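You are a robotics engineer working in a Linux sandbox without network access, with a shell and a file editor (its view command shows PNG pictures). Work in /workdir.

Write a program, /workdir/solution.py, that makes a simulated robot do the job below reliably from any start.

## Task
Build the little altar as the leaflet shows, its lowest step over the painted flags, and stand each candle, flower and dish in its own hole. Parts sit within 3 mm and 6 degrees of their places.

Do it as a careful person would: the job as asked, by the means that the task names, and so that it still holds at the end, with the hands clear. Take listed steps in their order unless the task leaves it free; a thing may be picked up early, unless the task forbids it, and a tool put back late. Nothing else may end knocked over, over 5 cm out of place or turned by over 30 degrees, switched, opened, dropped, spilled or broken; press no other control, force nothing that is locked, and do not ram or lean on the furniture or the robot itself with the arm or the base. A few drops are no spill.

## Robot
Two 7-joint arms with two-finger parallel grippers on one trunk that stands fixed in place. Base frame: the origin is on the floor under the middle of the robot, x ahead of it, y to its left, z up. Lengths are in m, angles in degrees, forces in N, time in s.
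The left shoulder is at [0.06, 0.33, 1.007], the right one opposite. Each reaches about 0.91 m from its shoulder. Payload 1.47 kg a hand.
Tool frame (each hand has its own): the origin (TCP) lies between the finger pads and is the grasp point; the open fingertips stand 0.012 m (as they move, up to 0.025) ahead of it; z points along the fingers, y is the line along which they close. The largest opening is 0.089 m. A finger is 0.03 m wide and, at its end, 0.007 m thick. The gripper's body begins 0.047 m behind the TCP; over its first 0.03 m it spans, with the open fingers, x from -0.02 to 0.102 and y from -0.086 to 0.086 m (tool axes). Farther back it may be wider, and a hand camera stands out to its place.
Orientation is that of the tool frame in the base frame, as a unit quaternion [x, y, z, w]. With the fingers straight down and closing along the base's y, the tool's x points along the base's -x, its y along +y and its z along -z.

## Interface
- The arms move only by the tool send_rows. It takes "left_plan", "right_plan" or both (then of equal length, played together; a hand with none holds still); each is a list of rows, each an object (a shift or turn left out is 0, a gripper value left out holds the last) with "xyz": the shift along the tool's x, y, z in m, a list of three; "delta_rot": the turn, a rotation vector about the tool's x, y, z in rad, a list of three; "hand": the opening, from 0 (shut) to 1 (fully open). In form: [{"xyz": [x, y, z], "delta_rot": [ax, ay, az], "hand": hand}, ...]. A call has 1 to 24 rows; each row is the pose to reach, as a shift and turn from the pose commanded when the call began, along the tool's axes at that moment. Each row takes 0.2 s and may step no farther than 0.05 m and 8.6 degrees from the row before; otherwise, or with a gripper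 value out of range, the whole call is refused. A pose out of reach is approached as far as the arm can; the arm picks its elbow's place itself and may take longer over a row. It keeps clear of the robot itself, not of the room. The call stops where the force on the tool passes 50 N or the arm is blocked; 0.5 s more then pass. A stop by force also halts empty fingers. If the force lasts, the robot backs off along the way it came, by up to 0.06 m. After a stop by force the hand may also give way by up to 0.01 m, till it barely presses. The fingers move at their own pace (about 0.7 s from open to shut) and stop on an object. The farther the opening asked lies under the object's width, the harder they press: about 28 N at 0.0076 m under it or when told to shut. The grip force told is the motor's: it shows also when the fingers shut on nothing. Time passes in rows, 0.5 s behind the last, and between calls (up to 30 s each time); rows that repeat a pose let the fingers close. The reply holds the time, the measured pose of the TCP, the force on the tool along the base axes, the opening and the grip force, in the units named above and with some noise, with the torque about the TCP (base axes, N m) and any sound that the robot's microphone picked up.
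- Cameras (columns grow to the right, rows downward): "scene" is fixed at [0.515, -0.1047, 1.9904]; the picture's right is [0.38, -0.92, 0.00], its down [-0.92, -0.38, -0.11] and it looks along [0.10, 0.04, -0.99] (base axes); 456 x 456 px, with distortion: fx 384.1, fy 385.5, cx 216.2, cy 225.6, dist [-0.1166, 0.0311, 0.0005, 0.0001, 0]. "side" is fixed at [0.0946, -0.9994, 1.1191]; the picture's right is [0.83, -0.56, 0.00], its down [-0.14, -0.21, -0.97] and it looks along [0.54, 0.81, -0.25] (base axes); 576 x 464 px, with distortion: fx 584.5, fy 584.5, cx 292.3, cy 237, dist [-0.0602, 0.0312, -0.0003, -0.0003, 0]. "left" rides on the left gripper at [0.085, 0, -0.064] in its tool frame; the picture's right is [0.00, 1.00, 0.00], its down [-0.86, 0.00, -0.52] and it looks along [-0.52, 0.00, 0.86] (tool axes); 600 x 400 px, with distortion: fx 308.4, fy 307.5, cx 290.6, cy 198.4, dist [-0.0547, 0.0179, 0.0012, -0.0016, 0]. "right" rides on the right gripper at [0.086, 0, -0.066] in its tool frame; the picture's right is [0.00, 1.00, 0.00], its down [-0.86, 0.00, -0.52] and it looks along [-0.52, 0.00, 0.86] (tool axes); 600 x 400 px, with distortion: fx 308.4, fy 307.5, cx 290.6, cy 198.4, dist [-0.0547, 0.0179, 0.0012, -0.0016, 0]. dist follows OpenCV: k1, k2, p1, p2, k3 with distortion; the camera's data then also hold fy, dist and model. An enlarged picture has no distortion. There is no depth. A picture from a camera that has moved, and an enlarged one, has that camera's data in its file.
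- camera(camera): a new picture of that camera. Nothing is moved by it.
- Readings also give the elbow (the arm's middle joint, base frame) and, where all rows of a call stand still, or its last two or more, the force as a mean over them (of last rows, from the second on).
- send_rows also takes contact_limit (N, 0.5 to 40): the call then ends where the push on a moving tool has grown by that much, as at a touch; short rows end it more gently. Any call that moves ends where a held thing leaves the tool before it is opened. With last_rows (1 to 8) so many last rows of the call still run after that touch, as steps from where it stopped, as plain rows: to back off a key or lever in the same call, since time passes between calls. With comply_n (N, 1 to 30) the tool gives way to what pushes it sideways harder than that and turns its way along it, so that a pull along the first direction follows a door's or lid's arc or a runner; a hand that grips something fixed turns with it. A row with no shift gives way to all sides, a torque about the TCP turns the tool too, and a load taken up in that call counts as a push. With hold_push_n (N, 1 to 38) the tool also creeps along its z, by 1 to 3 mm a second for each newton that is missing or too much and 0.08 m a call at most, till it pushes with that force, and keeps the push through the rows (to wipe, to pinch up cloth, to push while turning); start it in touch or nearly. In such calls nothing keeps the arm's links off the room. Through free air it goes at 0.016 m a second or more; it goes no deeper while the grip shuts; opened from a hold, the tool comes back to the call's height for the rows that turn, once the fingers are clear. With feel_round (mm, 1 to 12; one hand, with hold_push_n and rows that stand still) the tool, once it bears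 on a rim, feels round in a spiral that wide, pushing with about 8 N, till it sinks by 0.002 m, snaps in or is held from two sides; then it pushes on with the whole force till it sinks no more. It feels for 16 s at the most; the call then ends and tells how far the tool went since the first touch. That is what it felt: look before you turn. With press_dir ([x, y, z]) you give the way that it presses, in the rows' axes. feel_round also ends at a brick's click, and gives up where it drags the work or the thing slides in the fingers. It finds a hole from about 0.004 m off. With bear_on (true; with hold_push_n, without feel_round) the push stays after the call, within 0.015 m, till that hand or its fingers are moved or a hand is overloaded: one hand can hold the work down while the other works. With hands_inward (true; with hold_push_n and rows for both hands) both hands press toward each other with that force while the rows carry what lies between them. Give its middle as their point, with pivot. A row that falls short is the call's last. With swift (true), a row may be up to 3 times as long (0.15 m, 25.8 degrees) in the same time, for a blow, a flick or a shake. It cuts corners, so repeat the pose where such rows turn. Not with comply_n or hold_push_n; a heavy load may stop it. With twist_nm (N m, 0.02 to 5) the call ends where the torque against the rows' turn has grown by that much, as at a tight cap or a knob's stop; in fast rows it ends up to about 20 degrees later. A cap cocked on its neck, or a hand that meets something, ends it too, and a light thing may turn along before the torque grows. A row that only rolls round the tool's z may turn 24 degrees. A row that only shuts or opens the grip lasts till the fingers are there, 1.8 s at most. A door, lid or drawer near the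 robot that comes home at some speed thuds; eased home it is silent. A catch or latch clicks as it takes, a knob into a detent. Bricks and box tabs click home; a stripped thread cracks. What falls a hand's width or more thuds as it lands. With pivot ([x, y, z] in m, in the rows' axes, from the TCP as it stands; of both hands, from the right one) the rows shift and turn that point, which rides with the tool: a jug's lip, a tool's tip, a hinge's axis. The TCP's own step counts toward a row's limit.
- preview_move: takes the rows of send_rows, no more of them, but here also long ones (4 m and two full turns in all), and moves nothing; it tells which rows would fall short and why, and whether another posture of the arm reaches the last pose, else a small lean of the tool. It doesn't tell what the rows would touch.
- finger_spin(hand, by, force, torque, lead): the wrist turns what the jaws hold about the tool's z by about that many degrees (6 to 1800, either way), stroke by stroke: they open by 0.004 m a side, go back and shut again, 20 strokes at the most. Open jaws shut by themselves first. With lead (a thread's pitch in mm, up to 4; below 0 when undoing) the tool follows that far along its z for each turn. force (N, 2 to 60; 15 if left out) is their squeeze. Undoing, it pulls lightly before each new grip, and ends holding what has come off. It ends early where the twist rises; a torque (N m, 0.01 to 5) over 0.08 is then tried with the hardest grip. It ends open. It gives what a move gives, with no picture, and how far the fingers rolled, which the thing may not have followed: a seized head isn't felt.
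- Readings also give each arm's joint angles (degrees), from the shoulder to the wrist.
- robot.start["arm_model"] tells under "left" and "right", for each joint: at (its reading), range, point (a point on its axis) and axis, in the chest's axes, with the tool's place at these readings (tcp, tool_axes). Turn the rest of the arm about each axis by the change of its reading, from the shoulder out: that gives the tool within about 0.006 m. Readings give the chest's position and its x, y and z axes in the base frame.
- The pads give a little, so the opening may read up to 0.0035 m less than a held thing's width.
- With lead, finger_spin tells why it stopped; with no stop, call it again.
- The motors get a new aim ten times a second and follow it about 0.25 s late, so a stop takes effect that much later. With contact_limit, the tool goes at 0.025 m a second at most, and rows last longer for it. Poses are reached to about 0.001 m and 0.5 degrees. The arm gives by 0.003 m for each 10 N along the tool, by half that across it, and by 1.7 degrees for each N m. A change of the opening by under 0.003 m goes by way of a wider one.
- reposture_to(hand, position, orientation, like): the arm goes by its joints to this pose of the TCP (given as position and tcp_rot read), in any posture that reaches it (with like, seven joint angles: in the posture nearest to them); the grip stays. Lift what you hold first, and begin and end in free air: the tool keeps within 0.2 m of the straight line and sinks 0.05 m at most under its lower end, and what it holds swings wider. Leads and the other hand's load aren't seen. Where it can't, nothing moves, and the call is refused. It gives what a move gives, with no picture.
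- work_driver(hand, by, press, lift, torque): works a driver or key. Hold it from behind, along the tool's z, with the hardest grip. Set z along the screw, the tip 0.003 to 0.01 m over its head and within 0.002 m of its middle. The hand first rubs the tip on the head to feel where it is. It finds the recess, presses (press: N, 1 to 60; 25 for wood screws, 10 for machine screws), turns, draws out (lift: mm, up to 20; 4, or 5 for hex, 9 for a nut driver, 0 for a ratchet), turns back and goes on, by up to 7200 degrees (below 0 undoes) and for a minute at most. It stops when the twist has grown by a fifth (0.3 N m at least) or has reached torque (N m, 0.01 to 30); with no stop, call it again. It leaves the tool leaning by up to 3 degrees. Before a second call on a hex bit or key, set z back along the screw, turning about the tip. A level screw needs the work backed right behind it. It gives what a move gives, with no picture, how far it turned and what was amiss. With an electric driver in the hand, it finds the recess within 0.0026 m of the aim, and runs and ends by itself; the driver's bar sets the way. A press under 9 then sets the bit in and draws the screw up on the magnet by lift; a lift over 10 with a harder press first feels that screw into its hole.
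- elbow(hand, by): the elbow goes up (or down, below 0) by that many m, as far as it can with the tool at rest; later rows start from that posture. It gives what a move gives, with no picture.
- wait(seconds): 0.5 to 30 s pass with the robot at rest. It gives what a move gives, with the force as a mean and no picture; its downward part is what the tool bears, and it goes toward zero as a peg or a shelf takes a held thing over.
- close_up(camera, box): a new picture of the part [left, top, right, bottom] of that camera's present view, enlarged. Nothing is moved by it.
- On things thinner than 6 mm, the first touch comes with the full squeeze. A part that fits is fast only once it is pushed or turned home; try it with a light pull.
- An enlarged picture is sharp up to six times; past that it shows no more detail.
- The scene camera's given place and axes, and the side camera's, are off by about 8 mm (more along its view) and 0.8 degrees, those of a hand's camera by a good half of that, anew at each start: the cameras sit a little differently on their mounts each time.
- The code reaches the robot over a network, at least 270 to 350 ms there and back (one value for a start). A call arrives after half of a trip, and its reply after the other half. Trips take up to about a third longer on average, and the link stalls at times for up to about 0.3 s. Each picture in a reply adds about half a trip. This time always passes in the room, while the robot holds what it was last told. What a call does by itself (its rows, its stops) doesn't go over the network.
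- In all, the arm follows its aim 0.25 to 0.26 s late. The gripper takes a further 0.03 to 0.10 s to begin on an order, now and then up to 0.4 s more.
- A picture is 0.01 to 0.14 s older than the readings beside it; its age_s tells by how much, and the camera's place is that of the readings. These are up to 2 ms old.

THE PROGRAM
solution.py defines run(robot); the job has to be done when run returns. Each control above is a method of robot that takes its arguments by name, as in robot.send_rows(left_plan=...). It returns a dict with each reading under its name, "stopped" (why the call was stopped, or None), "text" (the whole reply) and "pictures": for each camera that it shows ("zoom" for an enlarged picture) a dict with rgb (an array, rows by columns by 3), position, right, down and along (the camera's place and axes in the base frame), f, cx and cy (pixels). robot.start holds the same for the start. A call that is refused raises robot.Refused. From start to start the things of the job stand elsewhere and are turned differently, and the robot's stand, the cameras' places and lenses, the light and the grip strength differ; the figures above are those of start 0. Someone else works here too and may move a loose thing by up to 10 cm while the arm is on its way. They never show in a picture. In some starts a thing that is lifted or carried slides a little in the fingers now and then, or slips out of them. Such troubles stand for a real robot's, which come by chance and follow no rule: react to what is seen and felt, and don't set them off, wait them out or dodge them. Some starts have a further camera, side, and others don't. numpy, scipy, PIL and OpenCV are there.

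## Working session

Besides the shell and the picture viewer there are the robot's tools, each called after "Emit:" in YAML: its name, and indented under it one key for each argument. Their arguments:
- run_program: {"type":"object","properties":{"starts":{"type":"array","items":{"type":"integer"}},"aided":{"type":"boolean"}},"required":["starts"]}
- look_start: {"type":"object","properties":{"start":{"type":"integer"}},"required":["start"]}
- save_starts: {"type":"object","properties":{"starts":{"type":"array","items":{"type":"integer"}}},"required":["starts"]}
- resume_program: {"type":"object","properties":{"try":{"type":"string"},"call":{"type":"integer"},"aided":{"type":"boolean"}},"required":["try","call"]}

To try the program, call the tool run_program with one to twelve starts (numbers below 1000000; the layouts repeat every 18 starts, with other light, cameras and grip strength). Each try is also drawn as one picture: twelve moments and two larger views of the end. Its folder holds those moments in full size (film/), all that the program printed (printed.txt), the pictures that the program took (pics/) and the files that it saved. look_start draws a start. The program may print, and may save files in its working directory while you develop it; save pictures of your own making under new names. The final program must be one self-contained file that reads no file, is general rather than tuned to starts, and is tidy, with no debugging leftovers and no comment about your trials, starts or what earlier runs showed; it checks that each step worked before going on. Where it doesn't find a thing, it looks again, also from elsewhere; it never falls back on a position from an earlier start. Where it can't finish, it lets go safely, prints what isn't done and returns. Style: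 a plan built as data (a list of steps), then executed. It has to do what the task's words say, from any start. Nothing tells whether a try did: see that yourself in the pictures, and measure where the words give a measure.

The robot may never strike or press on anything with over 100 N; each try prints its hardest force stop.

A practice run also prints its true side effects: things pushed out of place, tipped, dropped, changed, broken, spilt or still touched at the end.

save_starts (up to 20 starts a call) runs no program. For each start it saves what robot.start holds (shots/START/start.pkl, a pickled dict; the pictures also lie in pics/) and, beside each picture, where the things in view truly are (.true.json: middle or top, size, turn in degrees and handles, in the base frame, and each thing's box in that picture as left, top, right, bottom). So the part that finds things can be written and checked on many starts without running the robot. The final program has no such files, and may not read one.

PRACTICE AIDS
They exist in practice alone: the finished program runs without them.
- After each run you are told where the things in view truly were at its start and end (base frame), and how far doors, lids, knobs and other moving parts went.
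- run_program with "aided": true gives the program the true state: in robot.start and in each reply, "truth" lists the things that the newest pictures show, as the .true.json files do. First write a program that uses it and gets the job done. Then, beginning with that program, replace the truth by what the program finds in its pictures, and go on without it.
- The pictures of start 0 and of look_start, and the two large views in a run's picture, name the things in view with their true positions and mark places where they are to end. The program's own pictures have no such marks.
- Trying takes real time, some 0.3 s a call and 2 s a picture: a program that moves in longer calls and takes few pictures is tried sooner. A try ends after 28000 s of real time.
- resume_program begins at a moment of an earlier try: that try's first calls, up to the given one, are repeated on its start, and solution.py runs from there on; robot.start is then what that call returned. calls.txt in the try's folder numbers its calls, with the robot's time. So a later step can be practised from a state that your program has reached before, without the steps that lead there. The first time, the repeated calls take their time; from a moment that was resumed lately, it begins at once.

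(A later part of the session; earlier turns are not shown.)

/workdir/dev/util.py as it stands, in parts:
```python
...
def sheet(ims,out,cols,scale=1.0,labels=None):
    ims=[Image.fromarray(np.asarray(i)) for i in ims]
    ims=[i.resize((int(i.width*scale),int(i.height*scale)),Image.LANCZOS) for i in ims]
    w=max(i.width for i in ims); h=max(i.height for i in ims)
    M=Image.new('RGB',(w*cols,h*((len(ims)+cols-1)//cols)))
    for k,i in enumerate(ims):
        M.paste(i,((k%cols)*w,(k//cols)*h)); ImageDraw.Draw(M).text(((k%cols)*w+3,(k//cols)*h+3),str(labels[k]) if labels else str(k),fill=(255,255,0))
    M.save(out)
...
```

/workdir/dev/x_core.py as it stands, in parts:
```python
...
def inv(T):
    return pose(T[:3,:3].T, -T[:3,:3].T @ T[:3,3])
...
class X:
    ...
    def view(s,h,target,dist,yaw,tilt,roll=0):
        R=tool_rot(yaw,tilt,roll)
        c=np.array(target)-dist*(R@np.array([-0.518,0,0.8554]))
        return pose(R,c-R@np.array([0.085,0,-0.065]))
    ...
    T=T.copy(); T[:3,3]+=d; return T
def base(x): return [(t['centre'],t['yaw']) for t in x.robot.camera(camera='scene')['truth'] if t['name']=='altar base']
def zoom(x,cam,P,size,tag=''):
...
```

View /workdir/v/a.png

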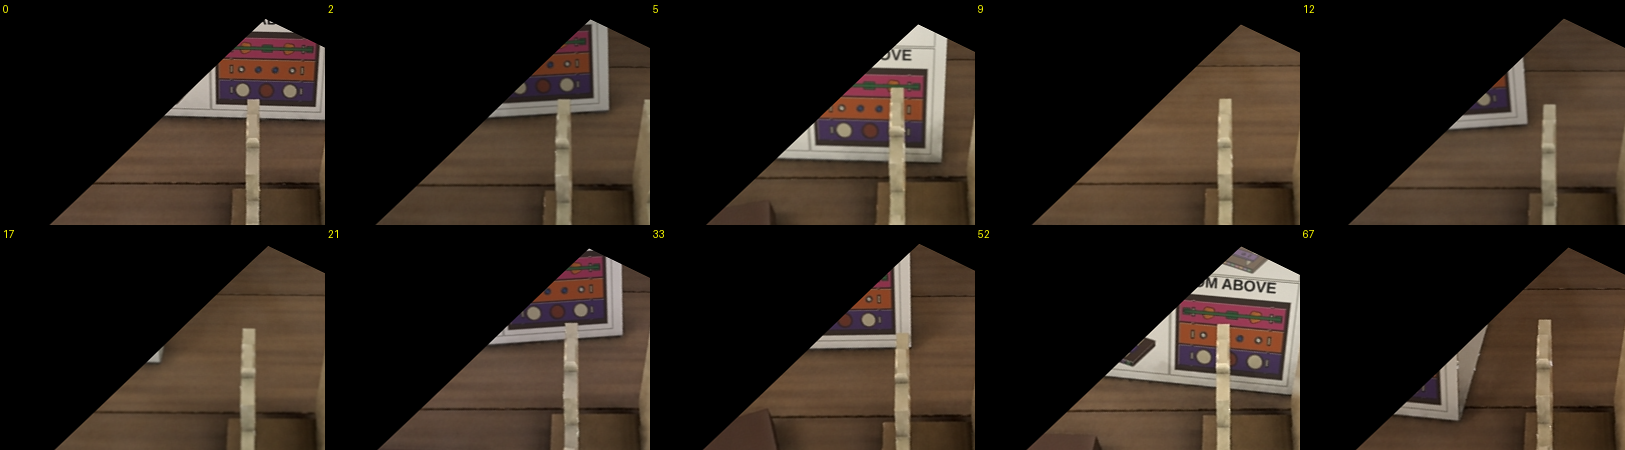

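View /workdir/v/b.png

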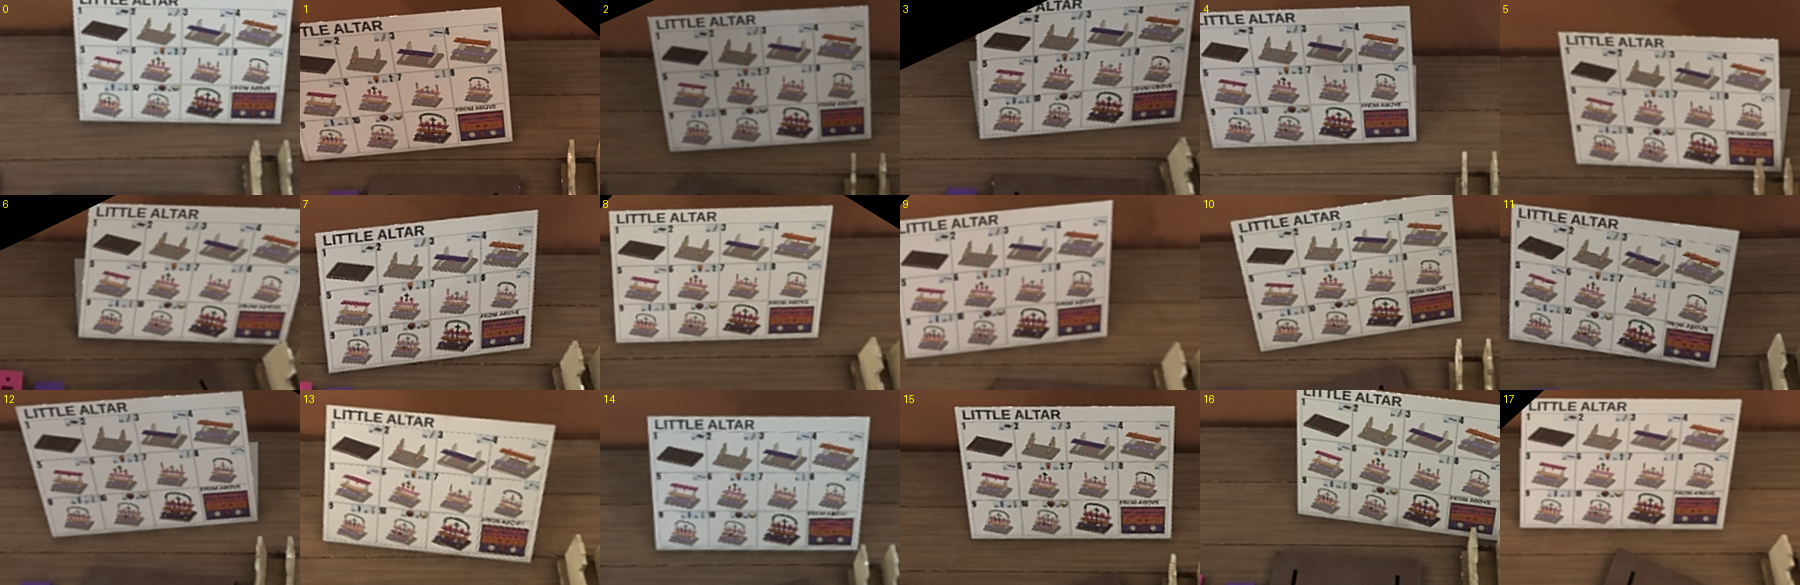

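```bash
mkdir -p /workdir/src && cd /workdir
cat > src/a_geom.py <<'E'
"""Builds the little altar of the leaflet with both arms.

Every part has a small solid model. Parts are found by their colour and outline and then measured by
fitting the model's edges to the pictures; the same fit finds how the cameras really sit. The job
itself is the list PLAN at the end of this file.
"""
import itertools
from dataclasses import dataclass, field

import cv2
import numpy as np
from scipy.spatial import ConvexHull
from scipy.spatial.transform import Rotation

MM = 0.001
DEG = np.pi / 180
UP = np.array([0.0, 0.0, 1.0])
HANDS = ("left", "right")


# ---------------------------------------------------------------- poses

def pose(rotation=None, position=(0, 0, 0)):
    T = np.eye(4)
    if rotation is not None:
        T[:3, :3] = rotation
    T[:3, 3] = position
    return T


def inverse(T):
    return pose(T[:3, :3].T, -T[:3, :3].T @ T[:3, 3])


def apply(T, points):
    return np.asarray(points) @ T[:3, :3].T + T[:3, 3]


def shifted(T, by):
    return pose(T[:3, :3], T[:3, 3] + by)


def turn(vector):
    return cv2.Rodrigues(np.asarray(vector, float))[0]


def turn_vector(rotation):
    return Rotation.from_matrix(rotation).as_rotvec()


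def about(axis, degrees):
    return turn(np.eye(3)["xyz".index(axis)] * degrees * DEG)


def unit(v):
    return v / np.maximum(np.linalg.norm(v, axis=-1, keepdims=True), 1e-12)


def difference(A, B):
    """The shift and the turn, in base axes, that take pose B to pose A."""
    return np.r_[A[:3, 3] - B[:3, 3], turn_vector(A[:3, :3] @ B[:3, :3].T)]


def moved(T, step):
    return pose(turn(step[3:]) @ T[:3, :3], T[:3, 3] + step[:3])


def heading(T):
    return np.arctan2(T[1, 0] - T[0, 1], T[0, 0] + T[1, 1]) / DEG


def tilt(T):
    return np.arccos(np.clip(T[2, 2], -1, 1)) / DEG
E
cat > src/b_shapes.py <<'E'


# ---------------------------------------------------------------- solid models (sizes in mm)

def box(x, y, z, bevel=(0, 0)):
    """Corners of a box over three ranges; bevel chamfers its bottom and top."""
    levels = [(z[0], bevel[0]), (z[0] + bevel[0], 0), (z[1] - bevel[1], 0), (z[1], bevel[1])]
    return np.array([(a, b, h) for h, cut in levels
                     for a in (x[0] + cut, x[1] - cut) for b in (y[0] + cut, y[1] - cut)], float)


def circle(radius, y=0.0, count=24):
    angle = np.arange(count) * 2 * np.pi / count
    return np.c_[radius * np.cos(angle), y + radius * np.sin(angle)]


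def rectangle(half_x, half_y, y=0.0):
    return np.array([(half_x, y - half_y), (half_x, y + half_y), (-half_x, y + half_y), (-half_x, y - half_y)])


def lathe(*profile):
    """Corners of a round body given as (radius, height) pairs."""
    return np.vstack([np.c_[circle(r), np.full(24, z)] for r, z in profile])


def along(a, b, spacing):
    count = max(1, round(np.linalg.norm(b - a) / spacing))
    return a + (np.arange(count)[:, None] + 0.5) / count * (b - a)


class Solid:
    """A union of convex pieces that rays can hit."""

    def __init__(self, pieces):
        self.hulls = [ConvexHull(np.unique(p, axis=0) * MM) for p in pieces]
        self.planes = [np.unique(h.equations.round(7), axis=0) for h in self.hulls]
        self.corners = np.vstack([h.points for h in self.hulls])
        self.middle = (self.corners.min(0) + self.corners.max(0)) / 2
        self.radius = np.linalg.norm(self.corners - self.middle, axis=1).max()

    def distance(self, points):
        """A lower bound of each point's distance from the solid; below 0 inside it."""
        return np.min([(points @ p[:, :3].T + p[:, 3]).max(1) for p in self.planes], axis=0)

    def first_hit(self, origin, directions):
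        """How far each ray goes before it enters the solid."""
        hit = np.full(len(directions), np.inf)
        to_middle = self.middle - origin
        near = np.flatnonzero(to_middle @ to_middle - (directions @ to_middle) ** 2 < self.radius ** 2)
        for planes in self.planes if len(near) else ():
            rate = directions[near] @ planes[:, :3].T
            reach = -(planes[:, :3] @ origin + planes[:, 3]) / np.where(np.abs(rate) < 1e-9, 1e-9, rate)
            enter = np.where(rate <= -1e-9, reach, 0).max(1)
            leave = np.where(rate > -1e-9, reach, np.inf).min(1)
            hit[near] = np.minimum(hit[near], np.where(enter < leave, enter, np.inf))
        return hit


class Shape(Solid):
    """A solid with sample points along its edges, each with its direction and its two faces' normals."""

    def __init__(self, pieces, holes=(), spacing=3.0):
        super().__init__(pieces)
        samples = []
        for hull in self.hulls:
            for i, j in {(min(i, j), max(i, j)) for i, row in enumerate(hull.neighbors) for j in row}:
                a, b = hull.points[np.intersect1d(hull.simplices[i], hull.simplices[j])]
                first, second = hull.equations[[i, j], :3]
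                if first @ second < 0.9995:
                    samples.append(self.sample(a, b, first, second, spacing, False))
        edges = np.vstack(samples)
        point, first, second = edges[:, :3], edges[:, 6:9], edges[:, 9:12]
        free = [self.distance(point + 0.4 * MM * a - 0.2 * MM * b) > 0 for a, b in ((first, second), (second, first))]
        samples = [edges[free[0] & free[1]]]
        for loop, face in itertools.product(holes, (1, -1)):
            height = (self.corners[:, 2] * face).max() * face
            loop = np.c_[loop * MM, np.full(len(loop), height)]
            for a, b in zip(loop, np.roll(loop, -1, axis=0)):
                samples.append(self.sample(a, b, face * UP, np.cross(UP, unit(b - a)), spacing, True))
        edges = np.vstack(samples)
        self.points, self.tangents, self.first, self.second = np.split(edges[:, :12], 4, axis=1)
        self.lengths, self.rim = edges[:, 12], edges[:, 13] > 0
        self.sharp = (self.first * self.second).sum(1) < 0.5
        self.cloud = self.points[np.unique((self.points / (4 * MM)).round(), axis=0, return_index=True)[1]]

    @staticmethod
    def sample(a, b, first, second, spacing, rim):
        points = along(a, b, spacing * MM)
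        rest = np.r_[unit(b - a), first, second, np.linalg.norm(b - a) / len(points), rim]
        return np.c_[points, np.tile(rest, (len(points), 1))]


def step_shape(holes):
    slots = [rectangle(11.3, 4.3, y) for y in (-100, 100)]
    return Shape([box((-28, 28), (-135, 135), (0, 8))], slots + holes, 4.0)


def side_shape():
    pieces = [box((-70, 70), (-4, 4), (-18, 0), (1.5, 0))]
    for x, z in ((-60, 30), (0, 60), (60, 90)):
        pieces.append(box((x - 30, 90), (-4, 4), (z - 30, z)))
        pieces.append(box((x - 11, x + 11), (-4, 4), (z, z + 8), (0, 1.5)))
    return Shape(pieces)


def arch_shape():
    angle = np.linspace(0, np.pi, 21)
    centre = np.c_[118 * np.cos(angle), 15 + 56 * np.sin(angle)]
    normal = unit(np.c_[56 * np.cos(angle), 118 * np.sin(angle)])
    cuts = [[(x, *(c + s * n)) for x in (-4, 4) for s in (-8, 8)] for c, n in zip(centre, normal)]
    blocks = [box((-9, 9), (y - 9, y + 9), (0, 15)) for y in (-118, 118)]
    return Shape(blocks + [np.array(a + b) for a, b in zip(cuts, cuts[1:])], spacing=4.0)


def dish_shape(*lid):
    pieces = [lathe((9.5, -6), (9.5, 0)), lathe((12, 0), (20, 7), (21.8, 14), (22, 20))]
    return Shape(pieces + ([lathe(*lid)] if lid else []))


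PEG = lathe((2.5, -12), (4, -10.5), (4, 0))

# A part's origin is where it rests on its support; x runs from the altar's front to its back.
SHAPES = {
    "base": Shape([box((-105, 105), (-145, 145), (0, 22))], [rectangle(70.3, 4.3, y) for y in (-100, 100)], 4.0),
    "side": side_shape(),
    "purple step": step_shape([circle(9.8, y, 16) for y in (-68, 0, 68)]),
    "orange step": step_shape([circle(4.3, y, 12) for y in (-72, -24, 24, 72)]),
    "pink step": step_shape([circle(4.3, y, 12) for y in (-118, -60, 60, 118)] + [rectangle(4.3, 6.3)]),
    "marigold": Shape([PEG, lathe((8.5, 0), (11.3, 6), (11.3, 16), (8, 22)),
                       lathe((9, 22), (14, 27), (15, 33), (13, 39), (6, 44))], spacing=2.0),
    "cross": Shape([box((-4, 4), (-6, 6), (-12, 0), (1.5, 0)), box((-10, 10), (-14, 14), (0, 12)),
                    box((-4, 4), (-6, 6), (12, 98)), box((-4, 4), (-27, 27), (64, 76))], spacing=2.0),
    "post": Shape([PEG, lathe((8, 0), (8, 70)), lathe((4, 70), (4, 80.5), (2.5, 82))], spacing=2.0),
    "arch": arch_shape(),
    "candle": Shape([PEG, lathe((8.5, 0), (9.5, 3)), lathe((7, 3), (7, 46))], spacing=2.0),
    "bowl": dish_shape(),
    "pot": dish_shape((19, 20), (19, 24), (13, 27)),
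}


def gripper_boxes(opening):
    """The gripper as boxes (lower and upper corner) in its tool frame, in m."""
    y = opening / MM / 2
    tip = np.sqrt(55 ** 2 - (y - 7.5) ** 2) - 29
    link = 54 + 0.75 * y
    finger = [((-15, y, tip - 41), (15, y + 7, tip)),
              ((-9, y, tip - 56), (9, y + 13.5, tip - 8)),
              ((-16, y + 6, tip - 62), (16, y + 25, tip - 38)),
              ((-16, min(y + 16, 45), tip - 92), (16, link, tip - 54))]
    mirrored = [((a[0], -b[1], a[2]), (b[0], -a[1], b[2])) for a, b in finger]
    body = [((-25, -51, -90), (25, 51, -47)), ((-46, -51, -260), (46, 51, -85)), ((0, -14, -100), (102, 14, -55))]
    return np.array(finger + mirrored + body, float) * MM


def gripper_solid(opening):
    """The gripper, a little enlarged, as a thing that hides others."""
    return Solid([box(*zip(a - 1.5, b + 1.5)) for a, b in gripper_boxes(opening)[:-1] / MM])
E
cat > dev/t1.py <<'E'
import time
t=time.time()
exec(open('src/a_geom.py').read()+open('src/b_shapes.py').read())
print(time.time()-t)
for k,s in SHAPES.items(): print(k,len(s.points),len(s.cloud),[len(p) for p in s.planes][:5],s.sharp.sum())
t=time.time(); gripper_solid(.05); print(time.time()-t)
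E
python3 dev/t1.py; python3 - <<'E'
import pickle,numpy as np
S=pickle.load(open('/workdir/shots/5/start.pkl','rb'))
print(S.keys())
for h in ('left','right'):
    m=S['arm_model'][h]; print(h,{k:np.round(v,3).tolist() for k,v in m.items()})
import json
for t in json.load(open('/workdir/shots/5/pics/000_scene.true.json'))['things']: print(t['name'],t['centre'],t['yaw'],t['tilt'])
E
```

```text
1.022914171218872
base 816 804 [6] 816
side 606 332 [10, 6, 10, 6, 10] 302
purple step 496 436 [6] 496
orange step 496 428 [6] 496
pink step 516 440 [6] 516
marigold 1056 337 [50, 74, 98] 24
cross 468 222 [10, 6, 6, 6] 432
post 1272 354 [50, 26, 50] 48
arch 380 354 [6, 6, 6, 6, 6] 380
candle 816 245 [50, 26, 26] 72
bowl 432 228 [26, 74] 72
pot 576 308 [26, 74, 50] 120
0.0028989315032958984
dict_keys(['stopped', 'text', 'clock', 'left_position', 'left_tcp_rot', 'left_contact_force', 'left_ft_torque', 'left_grip_width', 'left_grip_force', 'left_joint angles', 'left_elbow', 'right_position', 'right_tcp_rot', 'right_contact_force', 'right_ft_torque', 'right_grip_width', 'right_grip_force', 'right_joint angles', 'right_elbow', 'chest position', 'chest axes', 'pictures', 'arm_model'])Traceback (most recent call last):
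  File "<stdin>", line 5, in <module>
    return _wrapfunc(a, 'round', decimals=decimals, out=out)
    return _wrapit(obj, method, *args, **kwds)
    result = getattr(arr, method)(*args, **kwds)
numpy._core._exceptions._UFuncOutputCastingError: Cannot cast ufunc 'multiply' output from dtype('float64') to dtype('bool') with casting rule 'same_kind'
```

```bash
cd /workdir && cat > src/c_fit.py <<'E'


# ---------------------------------------------------------------- measuring in pictures

@dataclass(eq=False)
class Part:
    colour: str
    kind: str
    pose: np.ndarray = None
    sunk: bool = True          # its peg or tongue is hidden in a hole
    support: float = 0.0       # how well the pictures bore out its last fit, 0 to 1

    @property
    def shape(self):
        return SHAPES[self.kind]

    @property
    def middle(self):
        return apply(self.pose, self.shape.middle)

    @property
    def cloud(self):
        return apply(self.pose, self.shape.cloud)


@dataclass(eq=False)
class Camera:
    """What is learnt about one camera: how it really sits, and the colour in which it shows the table."""
    doubt: np.ndarray = field(default_factory=lambda: np.r_[[8 * MM] * 3, [0.8 * DEG] * 3])
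    mount: np.ndarray = field(default_factory=pose)
    table_colour: np.ndarray = None


class View:
    """One undistorted picture, with the grippers that may hide things in it."""

    def __init__(self, picture, camera, blockers=()):
        self.rgb = np.asarray(picture["rgb"], np.float32)
        self.size = np.array(self.rgb.shape[1::-1])
        self.f = picture["f"]
        self.centre = np.array([picture["cx"], picture["cy"]])
        axes = np.array([picture["right"], picture["down"], picture["along"]]).T
        self.given = pose(Rotation.from_matrix(axes).as_matrix(), picture["position"])
        self.camera, self.blockers = camera, list(blockers)
        self.maps = {}

    @property
    def pose(self):
        return self.given @ self.camera.mount

    def project(self, points):
        local = apply(inverse(self.pose), points)
        depth = np.maximum(local[..., 2], 1e-3)
        return local[..., :2] / depth[..., None] * self.f + self.centre, depth

    def at_height(self, pixels, z):
        T = self.pose
        rays = np.c_[(pixels - self.centre) / self.f, np.ones(len(pixels))] @ T[:3, :3].T
        return T[:3, 3] + rays * ((z - T[2, 3]) / np.minimum(rays[:, 2], -1e-3))[:, None]

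    def contains(self, pixels, border=4):
        return ((pixels > border) & (pixels < self.size - 1 - border)).all(-1)

    def hidden(self, points, parts):
        eye = self.pose[:3, 3]
        rays, length = unit(points - eye), np.linalg.norm(points - eye, axis=1)
        hit = np.full(len(points), np.inf)
        for solid, T in self.blockers + [(p.shape, p.pose) for p in parts]:
            hit = np.minimum(hit, solid.first_hit(apply(inverse(T), eye), rays @ T[:3, :3]))
        return hit < length - 1.5 * MM


def sample(image, pixels):
    """An image's values at an array of pixel places."""
    grid = pixels.reshape(len(pixels), -1, 2).astype(np.float32)
    values = cv2.remap(image, grid, None, cv2.INTER_LINEAR, borderMode=cv2.BORDER_REPLICATE)
    return values.reshape(pixels.shape[:-1] + image.shape[2:])


class Contour:
    """The edge points of a part that a view should show, with their normals pointing off the part."""

    def __init__(self, view, part, others=()):
        shape, T = part.shape, part.pose
        sight = unit(apply(inverse(T), view.pose[:3, 3]) - shape.points)
        first, second = (shape.first * sight).sum(1), (shape.second * sight).sum(1)
        outline = np.where(shape.rim, first > 0.2, first * second < 0)
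        crease = shape.sharp & ~shape.rim & (first > 0.15) & (second > 0.15)
        pick = np.flatnonzero((outline | crease) & ((shape.points[:, 2] > -1e-4) | (not part.sunk)))
        across = np.cross(shape.tangents[pick], sight[pick])
        length = shape.lengths[pick] * np.linalg.norm(across, axis=1)
        outward = np.where(shape.rim[pick, None], shape.second[pick] - 0 * shape.first[pick],
                           shape.first[pick] + shape.second[pick])
        outward = np.where(shape.rim[pick, None], np.cross(np.cross(outward, shape.first[pick]), sight[pick])
                           * -np.sign(first[pick, None]), outward)
        across = unit(across * np.sign((across * outward).sum(1))[:, None]) @ T[:3, :3].T
        points = apply(T, shape.points[pick])
        pixels, depth = view.project(points)
        seen = view.contains(pixels) & (depth > 0.02)
        seen[seen] = ~view.hidden(points[seen] + 0.4 * MM * across[seen], [part, *others])
        self.view, self.part = view, part
        self.local, self.length, self.outline = shape.points[pick][seen], length[seen], outline[pick][seen]
        self.rim, self.pixels, self.scale = shape.rim[pick][seen], pixels[seen], view.f / depth[seen]
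        tangent = unit(view.project(points[seen] + 1e-4 * shape.tangents[pick][seen] @ T[:3, :3].T)[0] - self.pixels)
        self.normals = tangent[:, ::-1] * [1, -1]
        off = view.project(points[seen] + 1e-4 * across[seen])[0] - self.pixels
        self.normals *= np.sign((self.normals * off).sum(1))[:, None]

    def scan(self, reach):
        """Lists the picture's edges across each point: how far off they lie (px) and how much they count."""
        count = int(np.clip(reach * np.median(self.scale), 3, 60)) + 3
        steps = np.arange(-count, count + 1.0)
        line = self.pixels[:, None] + steps[:, None] * self.normals[:, None]
        side = self.normals[:, None, ::-1] * [1, -1]
        colours = np.mean([sample(self.view.rgb, line + k * side) for k in (-1.5, 0, 1.5)], axis=0)
        slope = np.linalg.norm(colours[:, 2:] - colours[:, :-2], axis=2)
        before, peak, after = slope[:, :-2], slope[:, 1:-1], slope[:, 2:]
        fine = 0.5 * (before - after) / np.minimum(before - 2 * peak + after, -1e-3)
        contrast = peak / (np.linalg.norm(colours[:, 2:-2], axis=2) + 30)
        strength = np.where((peak >= before) & (peak > after), contrast ** 2 / (contrast ** 2 + 0.1 ** 2), 0)
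        like = likeness(colours, self.part.colour, self.view.camera)
        inside, outside = like[:, :-4], like[:, 4:]
        self.belongs = inside
        strength *= np.where(self.outline[:, None], (0.15 + 0.85 * inside) * (1 - 0.6 * outside), 0.4 * inside + 0.05)
        self.offsets = steps[2:-2] + np.clip(fine, -0.5, 0.5)
        self.strength = strength * self.view.contains(line[:, 2:-2], 1)

    def offset(self):
        """How far each point has moved along its normal since the scan, in px."""
        return ((self.view.project(apply(self.part.pose, self.local))[0] - self.pixels) * self.normals).sum(1)

    def match(self, width):
        """The gap (px) from each point to its likeliest edge within about width (m), and its weight."""
        gaps = self.offsets - self.offset()[:, None]
        score = self.strength * np.exp(-0.5 * (gaps / np.maximum(width * self.scale, 0.8)[:, None]) ** 2)
        best = np.arange(len(score)), score.argmax(1)
        return gaps[best], score[best]

    def pull(self):
        """The points in the base frame, and how their offsets change as they move there."""
        T, points = self.view.pose, apply(self.part.pose, self.local)
        lean = -((self.pixels - self.view.centre) / self.view.f * self.normals).sum(1)
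        return points, np.c_[self.normals, lean] @ T[:3, :3].T * self.scale[:, None]


def doubt(shift, degrees, axes=None):
    """The covariance of a pose from its spreads in mm and degrees, along the given axes."""
    spread = np.diag(np.r_[np.broadcast_to(shift, 3) * MM, np.broadcast_to(degrees, 3) * DEG] ** 2)
    axes = np.kron(np.eye(2), np.eye(3) if axes is None else axes)
    return axes @ spread @ axes.T


class Body:
    """Parts that move as one in a fit, and how far they may be from where they are thought to be."""

    def __init__(self, parts, covariance):
        self.parts, self.covariance = list(parts), covariance
        self.prior, self.weight = self.pose.copy(), np.linalg.inv(covariance)

    @property
    def pose(self):
        return self.parts[0].pose

    def move(self, step):
        change = moved(self.pose, step) @ inverse(self.pose)
        for part in self.parts:
            part.pose = change @ part.pose


def contours(views, parts, scene, reach):
    found = [Contour(view, part, [p for p in scene if p is not part]) for view in views for part in parts
             if view.contains(view.project(part.cloud)[0]).any()]
    found = [c for c in found if len(c.pixels) > 3]
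    for contour in found:
        contour.scan(reach)
    return found


def fit(views, bodies, scene, reach, cameras=()):
    """Moves the bodies, and the cameras' mounts, till the models' edges lie on the pictures' edges."""
    slot = {part: 6 * i for i, body in enumerate(bodies) for part in body.parts}
    parts, size = list(slot), 6 * (len(bodies) + len(cameras))
    slot.update({camera: 6 * (len(bodies) + i) for i, camera in enumerate(cameras)})
    for widths in (np.geomspace(reach / 2, 0.5 * MM, 6), np.geomspace(0.8 * MM, 0.25 * MM, 5)):
        found = contours(views, parts, scene, 2.5 * widths[0])
        for width in widths:
            normal, right = np.zeros((size, size)), np.zeros(size)
            for i, body in enumerate(bodies):
                span = slice(6 * i, 6 * i + 6)
                normal[span, span], right[span] = body.weight, body.weight @ difference(body.prior, body.pose)
            for camera in cameras:
                span = slice(slot[camera], slot[camera] + 6)
                normal[span, span] = np.diag(camera.doubt ** -2)
                right[span] = difference(pose(), camera.mount) / camera.doubt ** 2
            for c in found:
                gap, score = c.match(width)
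                points, pull = c.pull()
                rows = np.c_[pull, np.cross(points - bodies[slot[c.part] // 6].pose[:3, 3], pull)]
                index = slot[c.part] + np.arange(6)
                if c.view.camera in cameras:
                    eye, axes = c.view.pose[:3, 3], c.view.given[:3, :3]
                    rows = np.c_[rows, -pull @ axes, -np.cross(points - eye, pull) @ axes]
                    index = np.r_[index, slot[c.view.camera] + np.arange(6)]
                weight = score * c.length / (6 * MM) / (0.3 ** 2 + (0.6 * width * c.scale) ** 2)
                normal[np.ix_(index, index)] += (rows.T * weight) @ rows
                right[index] += (rows.T * weight) @ gap
            covariance = np.linalg.inv(normal)
            step = covariance @ right
            for i, body in enumerate(bodies):
                body.move(step[6 * i:6 * i + 6])
                body.covariance = covariance[6 * i:6 * i + 6, 6 * i:6 * i + 6]
            for camera in cameras:
                camera.mount = moved(camera.mount, step[slot[camera]:slot[camera] + 6])
    for part in parts:
        part.support = support([c for c in found if c.part is part])
    return found


def support(found, width=0.5 * MM):
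    """The share of the outline in view that lies on fitting edges."""
    shown = sum((c.length * c.outline * np.minimum(c.match(width)[1] / 0.4, 1)).sum() for c in found)
    return shown / (sum((c.length * c.outline).sum() for c in found) + 10 * MM)
E
cat > dev/vis.py <<'E'
import pickle, json, sys, time
sys.path.insert(0,'dev')
import numpy as np, cv2
from util import sheet
np.set_printoptions(precision=2, suppress=True, linewidth=170)
def undist(p):
    if 'dist' not in p: return p
    K=np.array([[p['f'],0,p['cx']],[0,p['fy'],p['cy']],[0,0,1]]); K2=K.copy(); K2[1,1]=p['f']
    m=cv2.initUndistortRectifyMap(K,np.array(p['dist']),None,K2,p['rgb'].shape[1::-1],cv2.CV_32FC1)
    q=dict(p); q['rgb']=cv2.remap(p['rgb'],m[0],m[1],cv2.INTER_CUBIC,borderMode=cv2.BORDER_REPLICATE); del q['dist']; return q
def load(start,run='009'):
    L=pickle.load(open(f'runs/{run}_start{start}/log.pkl','rb'))
    cams={k:Camera() for k in ('left','right','scene','side')}
    V=[]
    for l in L:
        v=View(undist(l['pic']),cams[l['cam']],[(gripper_solid(l['w'][h]),l['T'][h]) for h in HANDS]); v.name=l['cam']; v.log=l; V.append(v)
    return V,cams
def truth_parts(things):
    P=[]
    steps=sorted([t for t in things if t['name']=='altar step'],key=lambda t:t['centre'][1])
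    for t in things:
        n=t['name']; c=np.array(t['centre']); R=about('z',t['yaw']+90); lo=t['foot_top_z'][0]
        if n=='altar base': P.append(Part('brown','base',pose(R,[*c[:2],lo])))
        elif n=='stepped side': P.append(Part('wood','side',pose(R,[*c[:2],lo+.018])))
        elif n=='altar step':
            col=['purple','pink','orange'][steps.index(t)]
            R=R@about('y',t['tilt'])
            P.append(Part(col,col+' step',pose(R,c-R[:,2]*.004)))
        elif n=='wooden cross': P.append(Part('green','cross',pose(R,[*c[:2],lo+.012])))
        elif n=='arch post': P.append(Part('wood','post',pose(R,[*c[:2],lo+.012])))
        elif n=='potted marigold': P.append(Part('marigold','marigold',pose(R,[*c[:2],lo+.012])))
        elif n=='altar candle': P.append(Part('blue' if c[0]<.62 and c[1]<-.3 else 'white','candle',pose(R,[*c[:2],lo+.012])))
        elif n=='gourd bowl': P.append(Part('white','bowl',pose(R,[*c[:2],lo+.006])))
    return P
def truth(start): return truth_parts(json.load(open(f'shots/{start%18}/pics/000_scene.true.json'))['things'])
def overlay(v,parts,scene=None,up=2,crop=None,gamma=.7,width=.0005):
    im=cv2.resize((255*(v.rgb/255)**gamma).astype(np.uint8),None,fx=up,fy=up,interpolation=cv2.INTER_CUBIC)
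    for c in contours([v],parts,scene if scene is not None else parts,.002):
        g,s=c.match(width)
        for u,n,sc,o in zip(c.pixels,c.normals,s,c.outline):
            col=(0,255,0) if sc>.2 else (255,0,0)
            if not o: col=(0,255,255) if sc>.1 else (0,0,255)
            q=(u+.5)*up-.5
            cv2.circle(im,(int(q[0]*16),int(q[1]*16)),12,col,-1,cv2.LINE_AA,4)
    if crop is not None:
        x0,y0,x1,y1=[int(k*up) for k in crop]; im=im[max(y0,0):y1,max(x0,0):x1]
    return im
E
cat > dev/t2.py <<'E'
exec(''.join(open('src/'+f).read() for f in ('a_geom.py','b_shapes.py','c_fit.py'))+open('dev/vis.py').read())
def likeness(c,col,cam): return np.full(c.shape[:-1],.7)
out={}
for s in [int(a) for a in sys.argv[1:]]:
    V,cams=load(s); P=truth(s); P0=[p.pose.copy() for p in P]
    t=time.time(); C=[cams[k] for k in ('left','right','scene')]
    for reach in (.02,.008,.003):
        B=[Body([p],doubt(.5,[.5,.5,.5])) if reach>.01 else Body([p],doubt([3,3,2],[.3,.3,2] if tilt(p.pose)<1 else 2)) for p in P]
        F=fit(V,B,P,reach,C)
    print(s,'t %.1f'%(time.time()-t),[ (np.r_[c.mount[:3,3]*1e3,turn_vector(c.mount[:3,:3])/DEG]) for c in C])
    if len(sys.argv)==2:
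      for p,T in zip(P,P0): print('  ',p.colour,p.kind,difference(p.pose,T)*np.r_[[1e3]*3,[1/DEG]*3],'%.2f'%p.support)
      print([ '%.2f'%np.sqrt(sum((c.match(.0005)[0]**2*c.match(.0005)[1]).sum() for c in F if c.view is v)/sum(c.match(.0005)[1].sum() for c in F if c.view is v)) for v in V])
      sheet([overlay(V[i],P,up=1.5) for i in (4,6,9,10)],'v/a.png',2)
    out[s]=({k:c.mount for k,c in cams.items()},[p.pose for p in P])
pickle.dump(out,open('dev/cal.pkl','wb'))
E
python3 dev/t2.py 5
```

```text
5 t 3.7 [array([ 0.  ,  3.66, -2.58,  0.36, -0.56,  0.21]), array([ 1.57,  3.  ,  7.53,  0.25, -0.  ,  0.23]), array([-26.77,  -4.8 , -26.76,   0.2 ,   0.99,  -0.35])]
   brown base [ 2.29  1.58 -2.34  0.17  0.3  -0.69] 0.00
   wood side [ 2.39 -0.32  0.08  0.09 -0.18  0.07] 0.37
   wood side [ 2.96 -1.33  0.35 -0.2  -0.52 -0.32] 0.42
   purple purple step [-1.15  0.03  4.77  2.56 -0.05 -0.04] 0.02
   orange orange step [ 0.57  2.23 -4.34  7.52 -0.92  0.97] 0.07
   pink pink step [ 0.19 -1.86  2.67  0.97 -0.46 -0.11] 0.02
   green cross [ 0.39 -0.49 -0.62  0.25 -0.02 -0.35] 0.30
   wood post [ 0.41  0.34  1.54 -0.11 -0.27  0.05] 0.45
   marigold marigold [ 0.63  0.54  1.87 -0.33  1.    0.46] 0.36
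   white candle [-0.33 -0.57 -0.04 -0.7   0.08 -0.48] 0.47
   blue candle [-0.8  -0.15  0.75 -0.08  0.09 -0.25] 0.59
   white bowl [ 1.77  2.5  -0.71 -0.75 -2.85  1.1 ] 0.31
   wood post [-0.66 -0.93  0.58 -0.48  0.33  0.17] 0.36
   marigold marigold [-0.26 -0.82 -0.33  0.94  3.16 -0.09] 0.33
   white candle [-0.82  0.46 -0.38 -0.15  0.45  0.1 ] 0.35
   blue candle [-1.09 -1.08  0.57 -0.86  0.03 -0.92] 0.44
['0.93', '0.87', '0.79', '0.65', '0.73', '0.71', '0.63', '0.67', '0.85', '0.74', '0.82', '0.84', '0.90']
```

View /workdir/v/a.png

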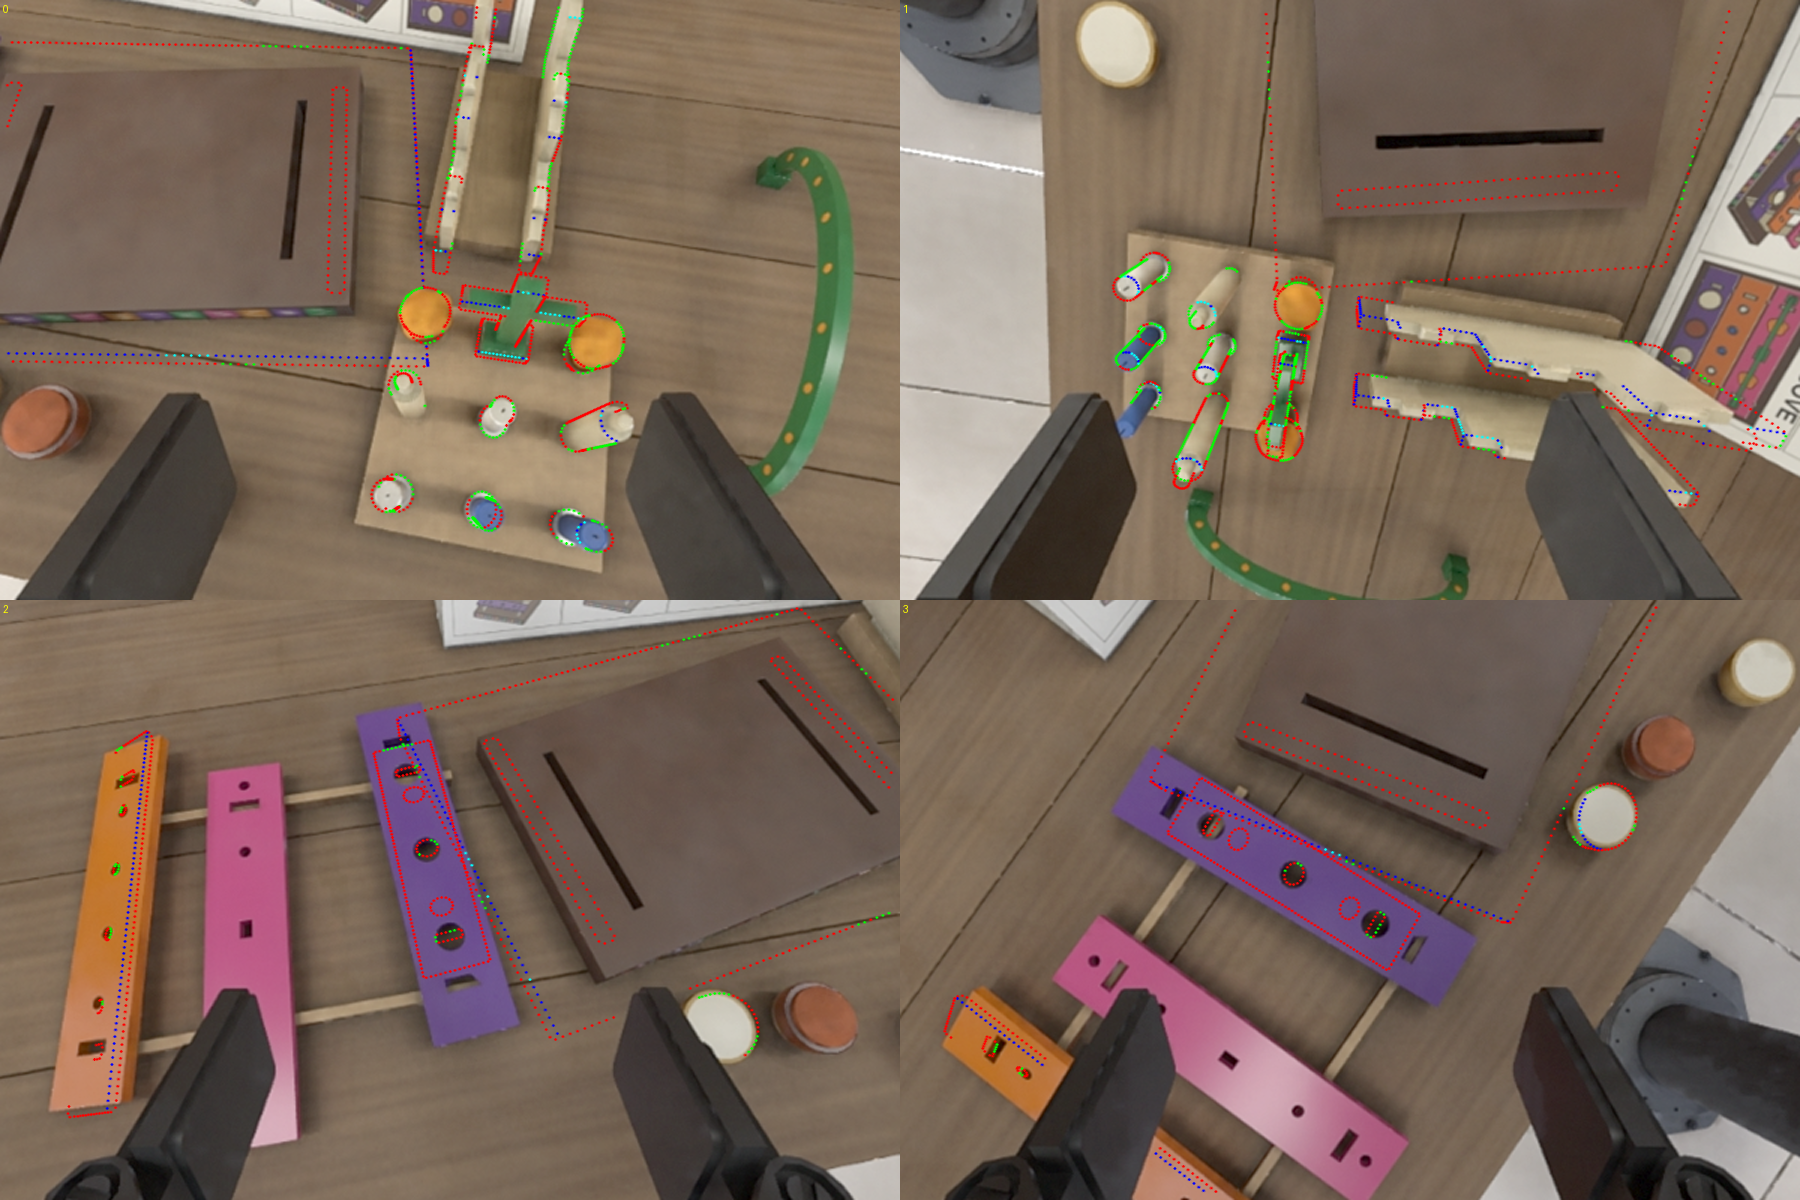

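```bash
cd /workdir && python3 - <<'E'
s=open('src/c_fit.py').read()
s=s.replace('''        change = moved(self.pose, step) @ inverse(self.pose)
        for part in self.parts:''','''        rotation, origin = turn(step[3:]), self.pose[:3, 3]
        change = pose(rotation, origin + step[:3] - rotation @ origin)
        for part in self.parts:''')
s=s.replace('''        outward = np.where(shape.rim[pick, None], shape.second[pick] - 0 * shape.first[pick],
                           shape.first[pick] + shape.second[pick])
        outward = np.where(shape.rim[pick, None], np.cross(np.cross(outward, shape.first[pick]), sight[pick])
                           * -np.sign(first[pick, None]), outward)
''','''        outward = shape.second[pick] + ~shape.rim[pick, None] * shape.first[pick]
''')
open('src/c_fit.py','w').write(s)
E
python3 dev/t2.py 5
```

```text
5 t 3.1 [array([-0.37,  0.79, -5.58, -0.01, -0.52,  0.28]), array([ 1.35,  3.59,  9.84,  0.37,  0.  , -0.06]), array([  9.28,  23.29, -11.24,   1.18,  -0.22,  -0.1 ])]
   brown base [ 0.96  0.07  0.41  0.03 -0.07 -0.39] 0.67
   wood side [ 0.64  0.37  1.4   0.07 -0.07  0.11] 0.76
   wood side [ 1.6  -0.09  0.7  -0.12 -0.69  0.23] 0.74
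   purple purple step [ 0.51 -0.01 -0.01  0.7  -0.07 -0.  ] 0.75
   orange orange step [ 0.54  0.08 -0.22  0.25 -1.06  0.37] 0.92
   pink pink step [ 0.93  0.31 -0.18  0.54 -0.12 -0.04] 0.65
   green cross [ 0.8   0.06 -0.54  0.29 -0.17 -0.17] 0.52
   wood post [ 0.8   0.09  1.13 -0.01 -0.19 -0.01] 0.51
   marigold marigold [ 0.86  0.45  1.9  -0.33  0.93  0.61] 0.38
   white candle [ 0.49 -0.35  0.32 -0.59  0.01 -0.37] 0.58
   blue candle [ 0.18 -0.43  0.25 -0.34  0.24 -0.17] 0.72
   white bowl [ 1.16  0.34 -0.59 -1.84 -2.42  0.64] 0.49
   wood post [ 0.48 -0.43  0.94 -0.24  0.05  0.14] 0.58
   marigold marigold [ 0.2   0.04 -0.53  1.08  3.25  0.32] 0.43
   white candle [ 0.24 -0.04  0.29 -0.13  0.22 -0.25] 0.58
   blue candle [ 0.27 -0.76  0.3  -0.69 -0.04 -0.42] 0.72
['0.33', '0.48', '0.66', '0.40', '0.37', '0.36', '0.39', '0.36', '0.27', '0.26', '0.23', '0.28', '0.23']
```

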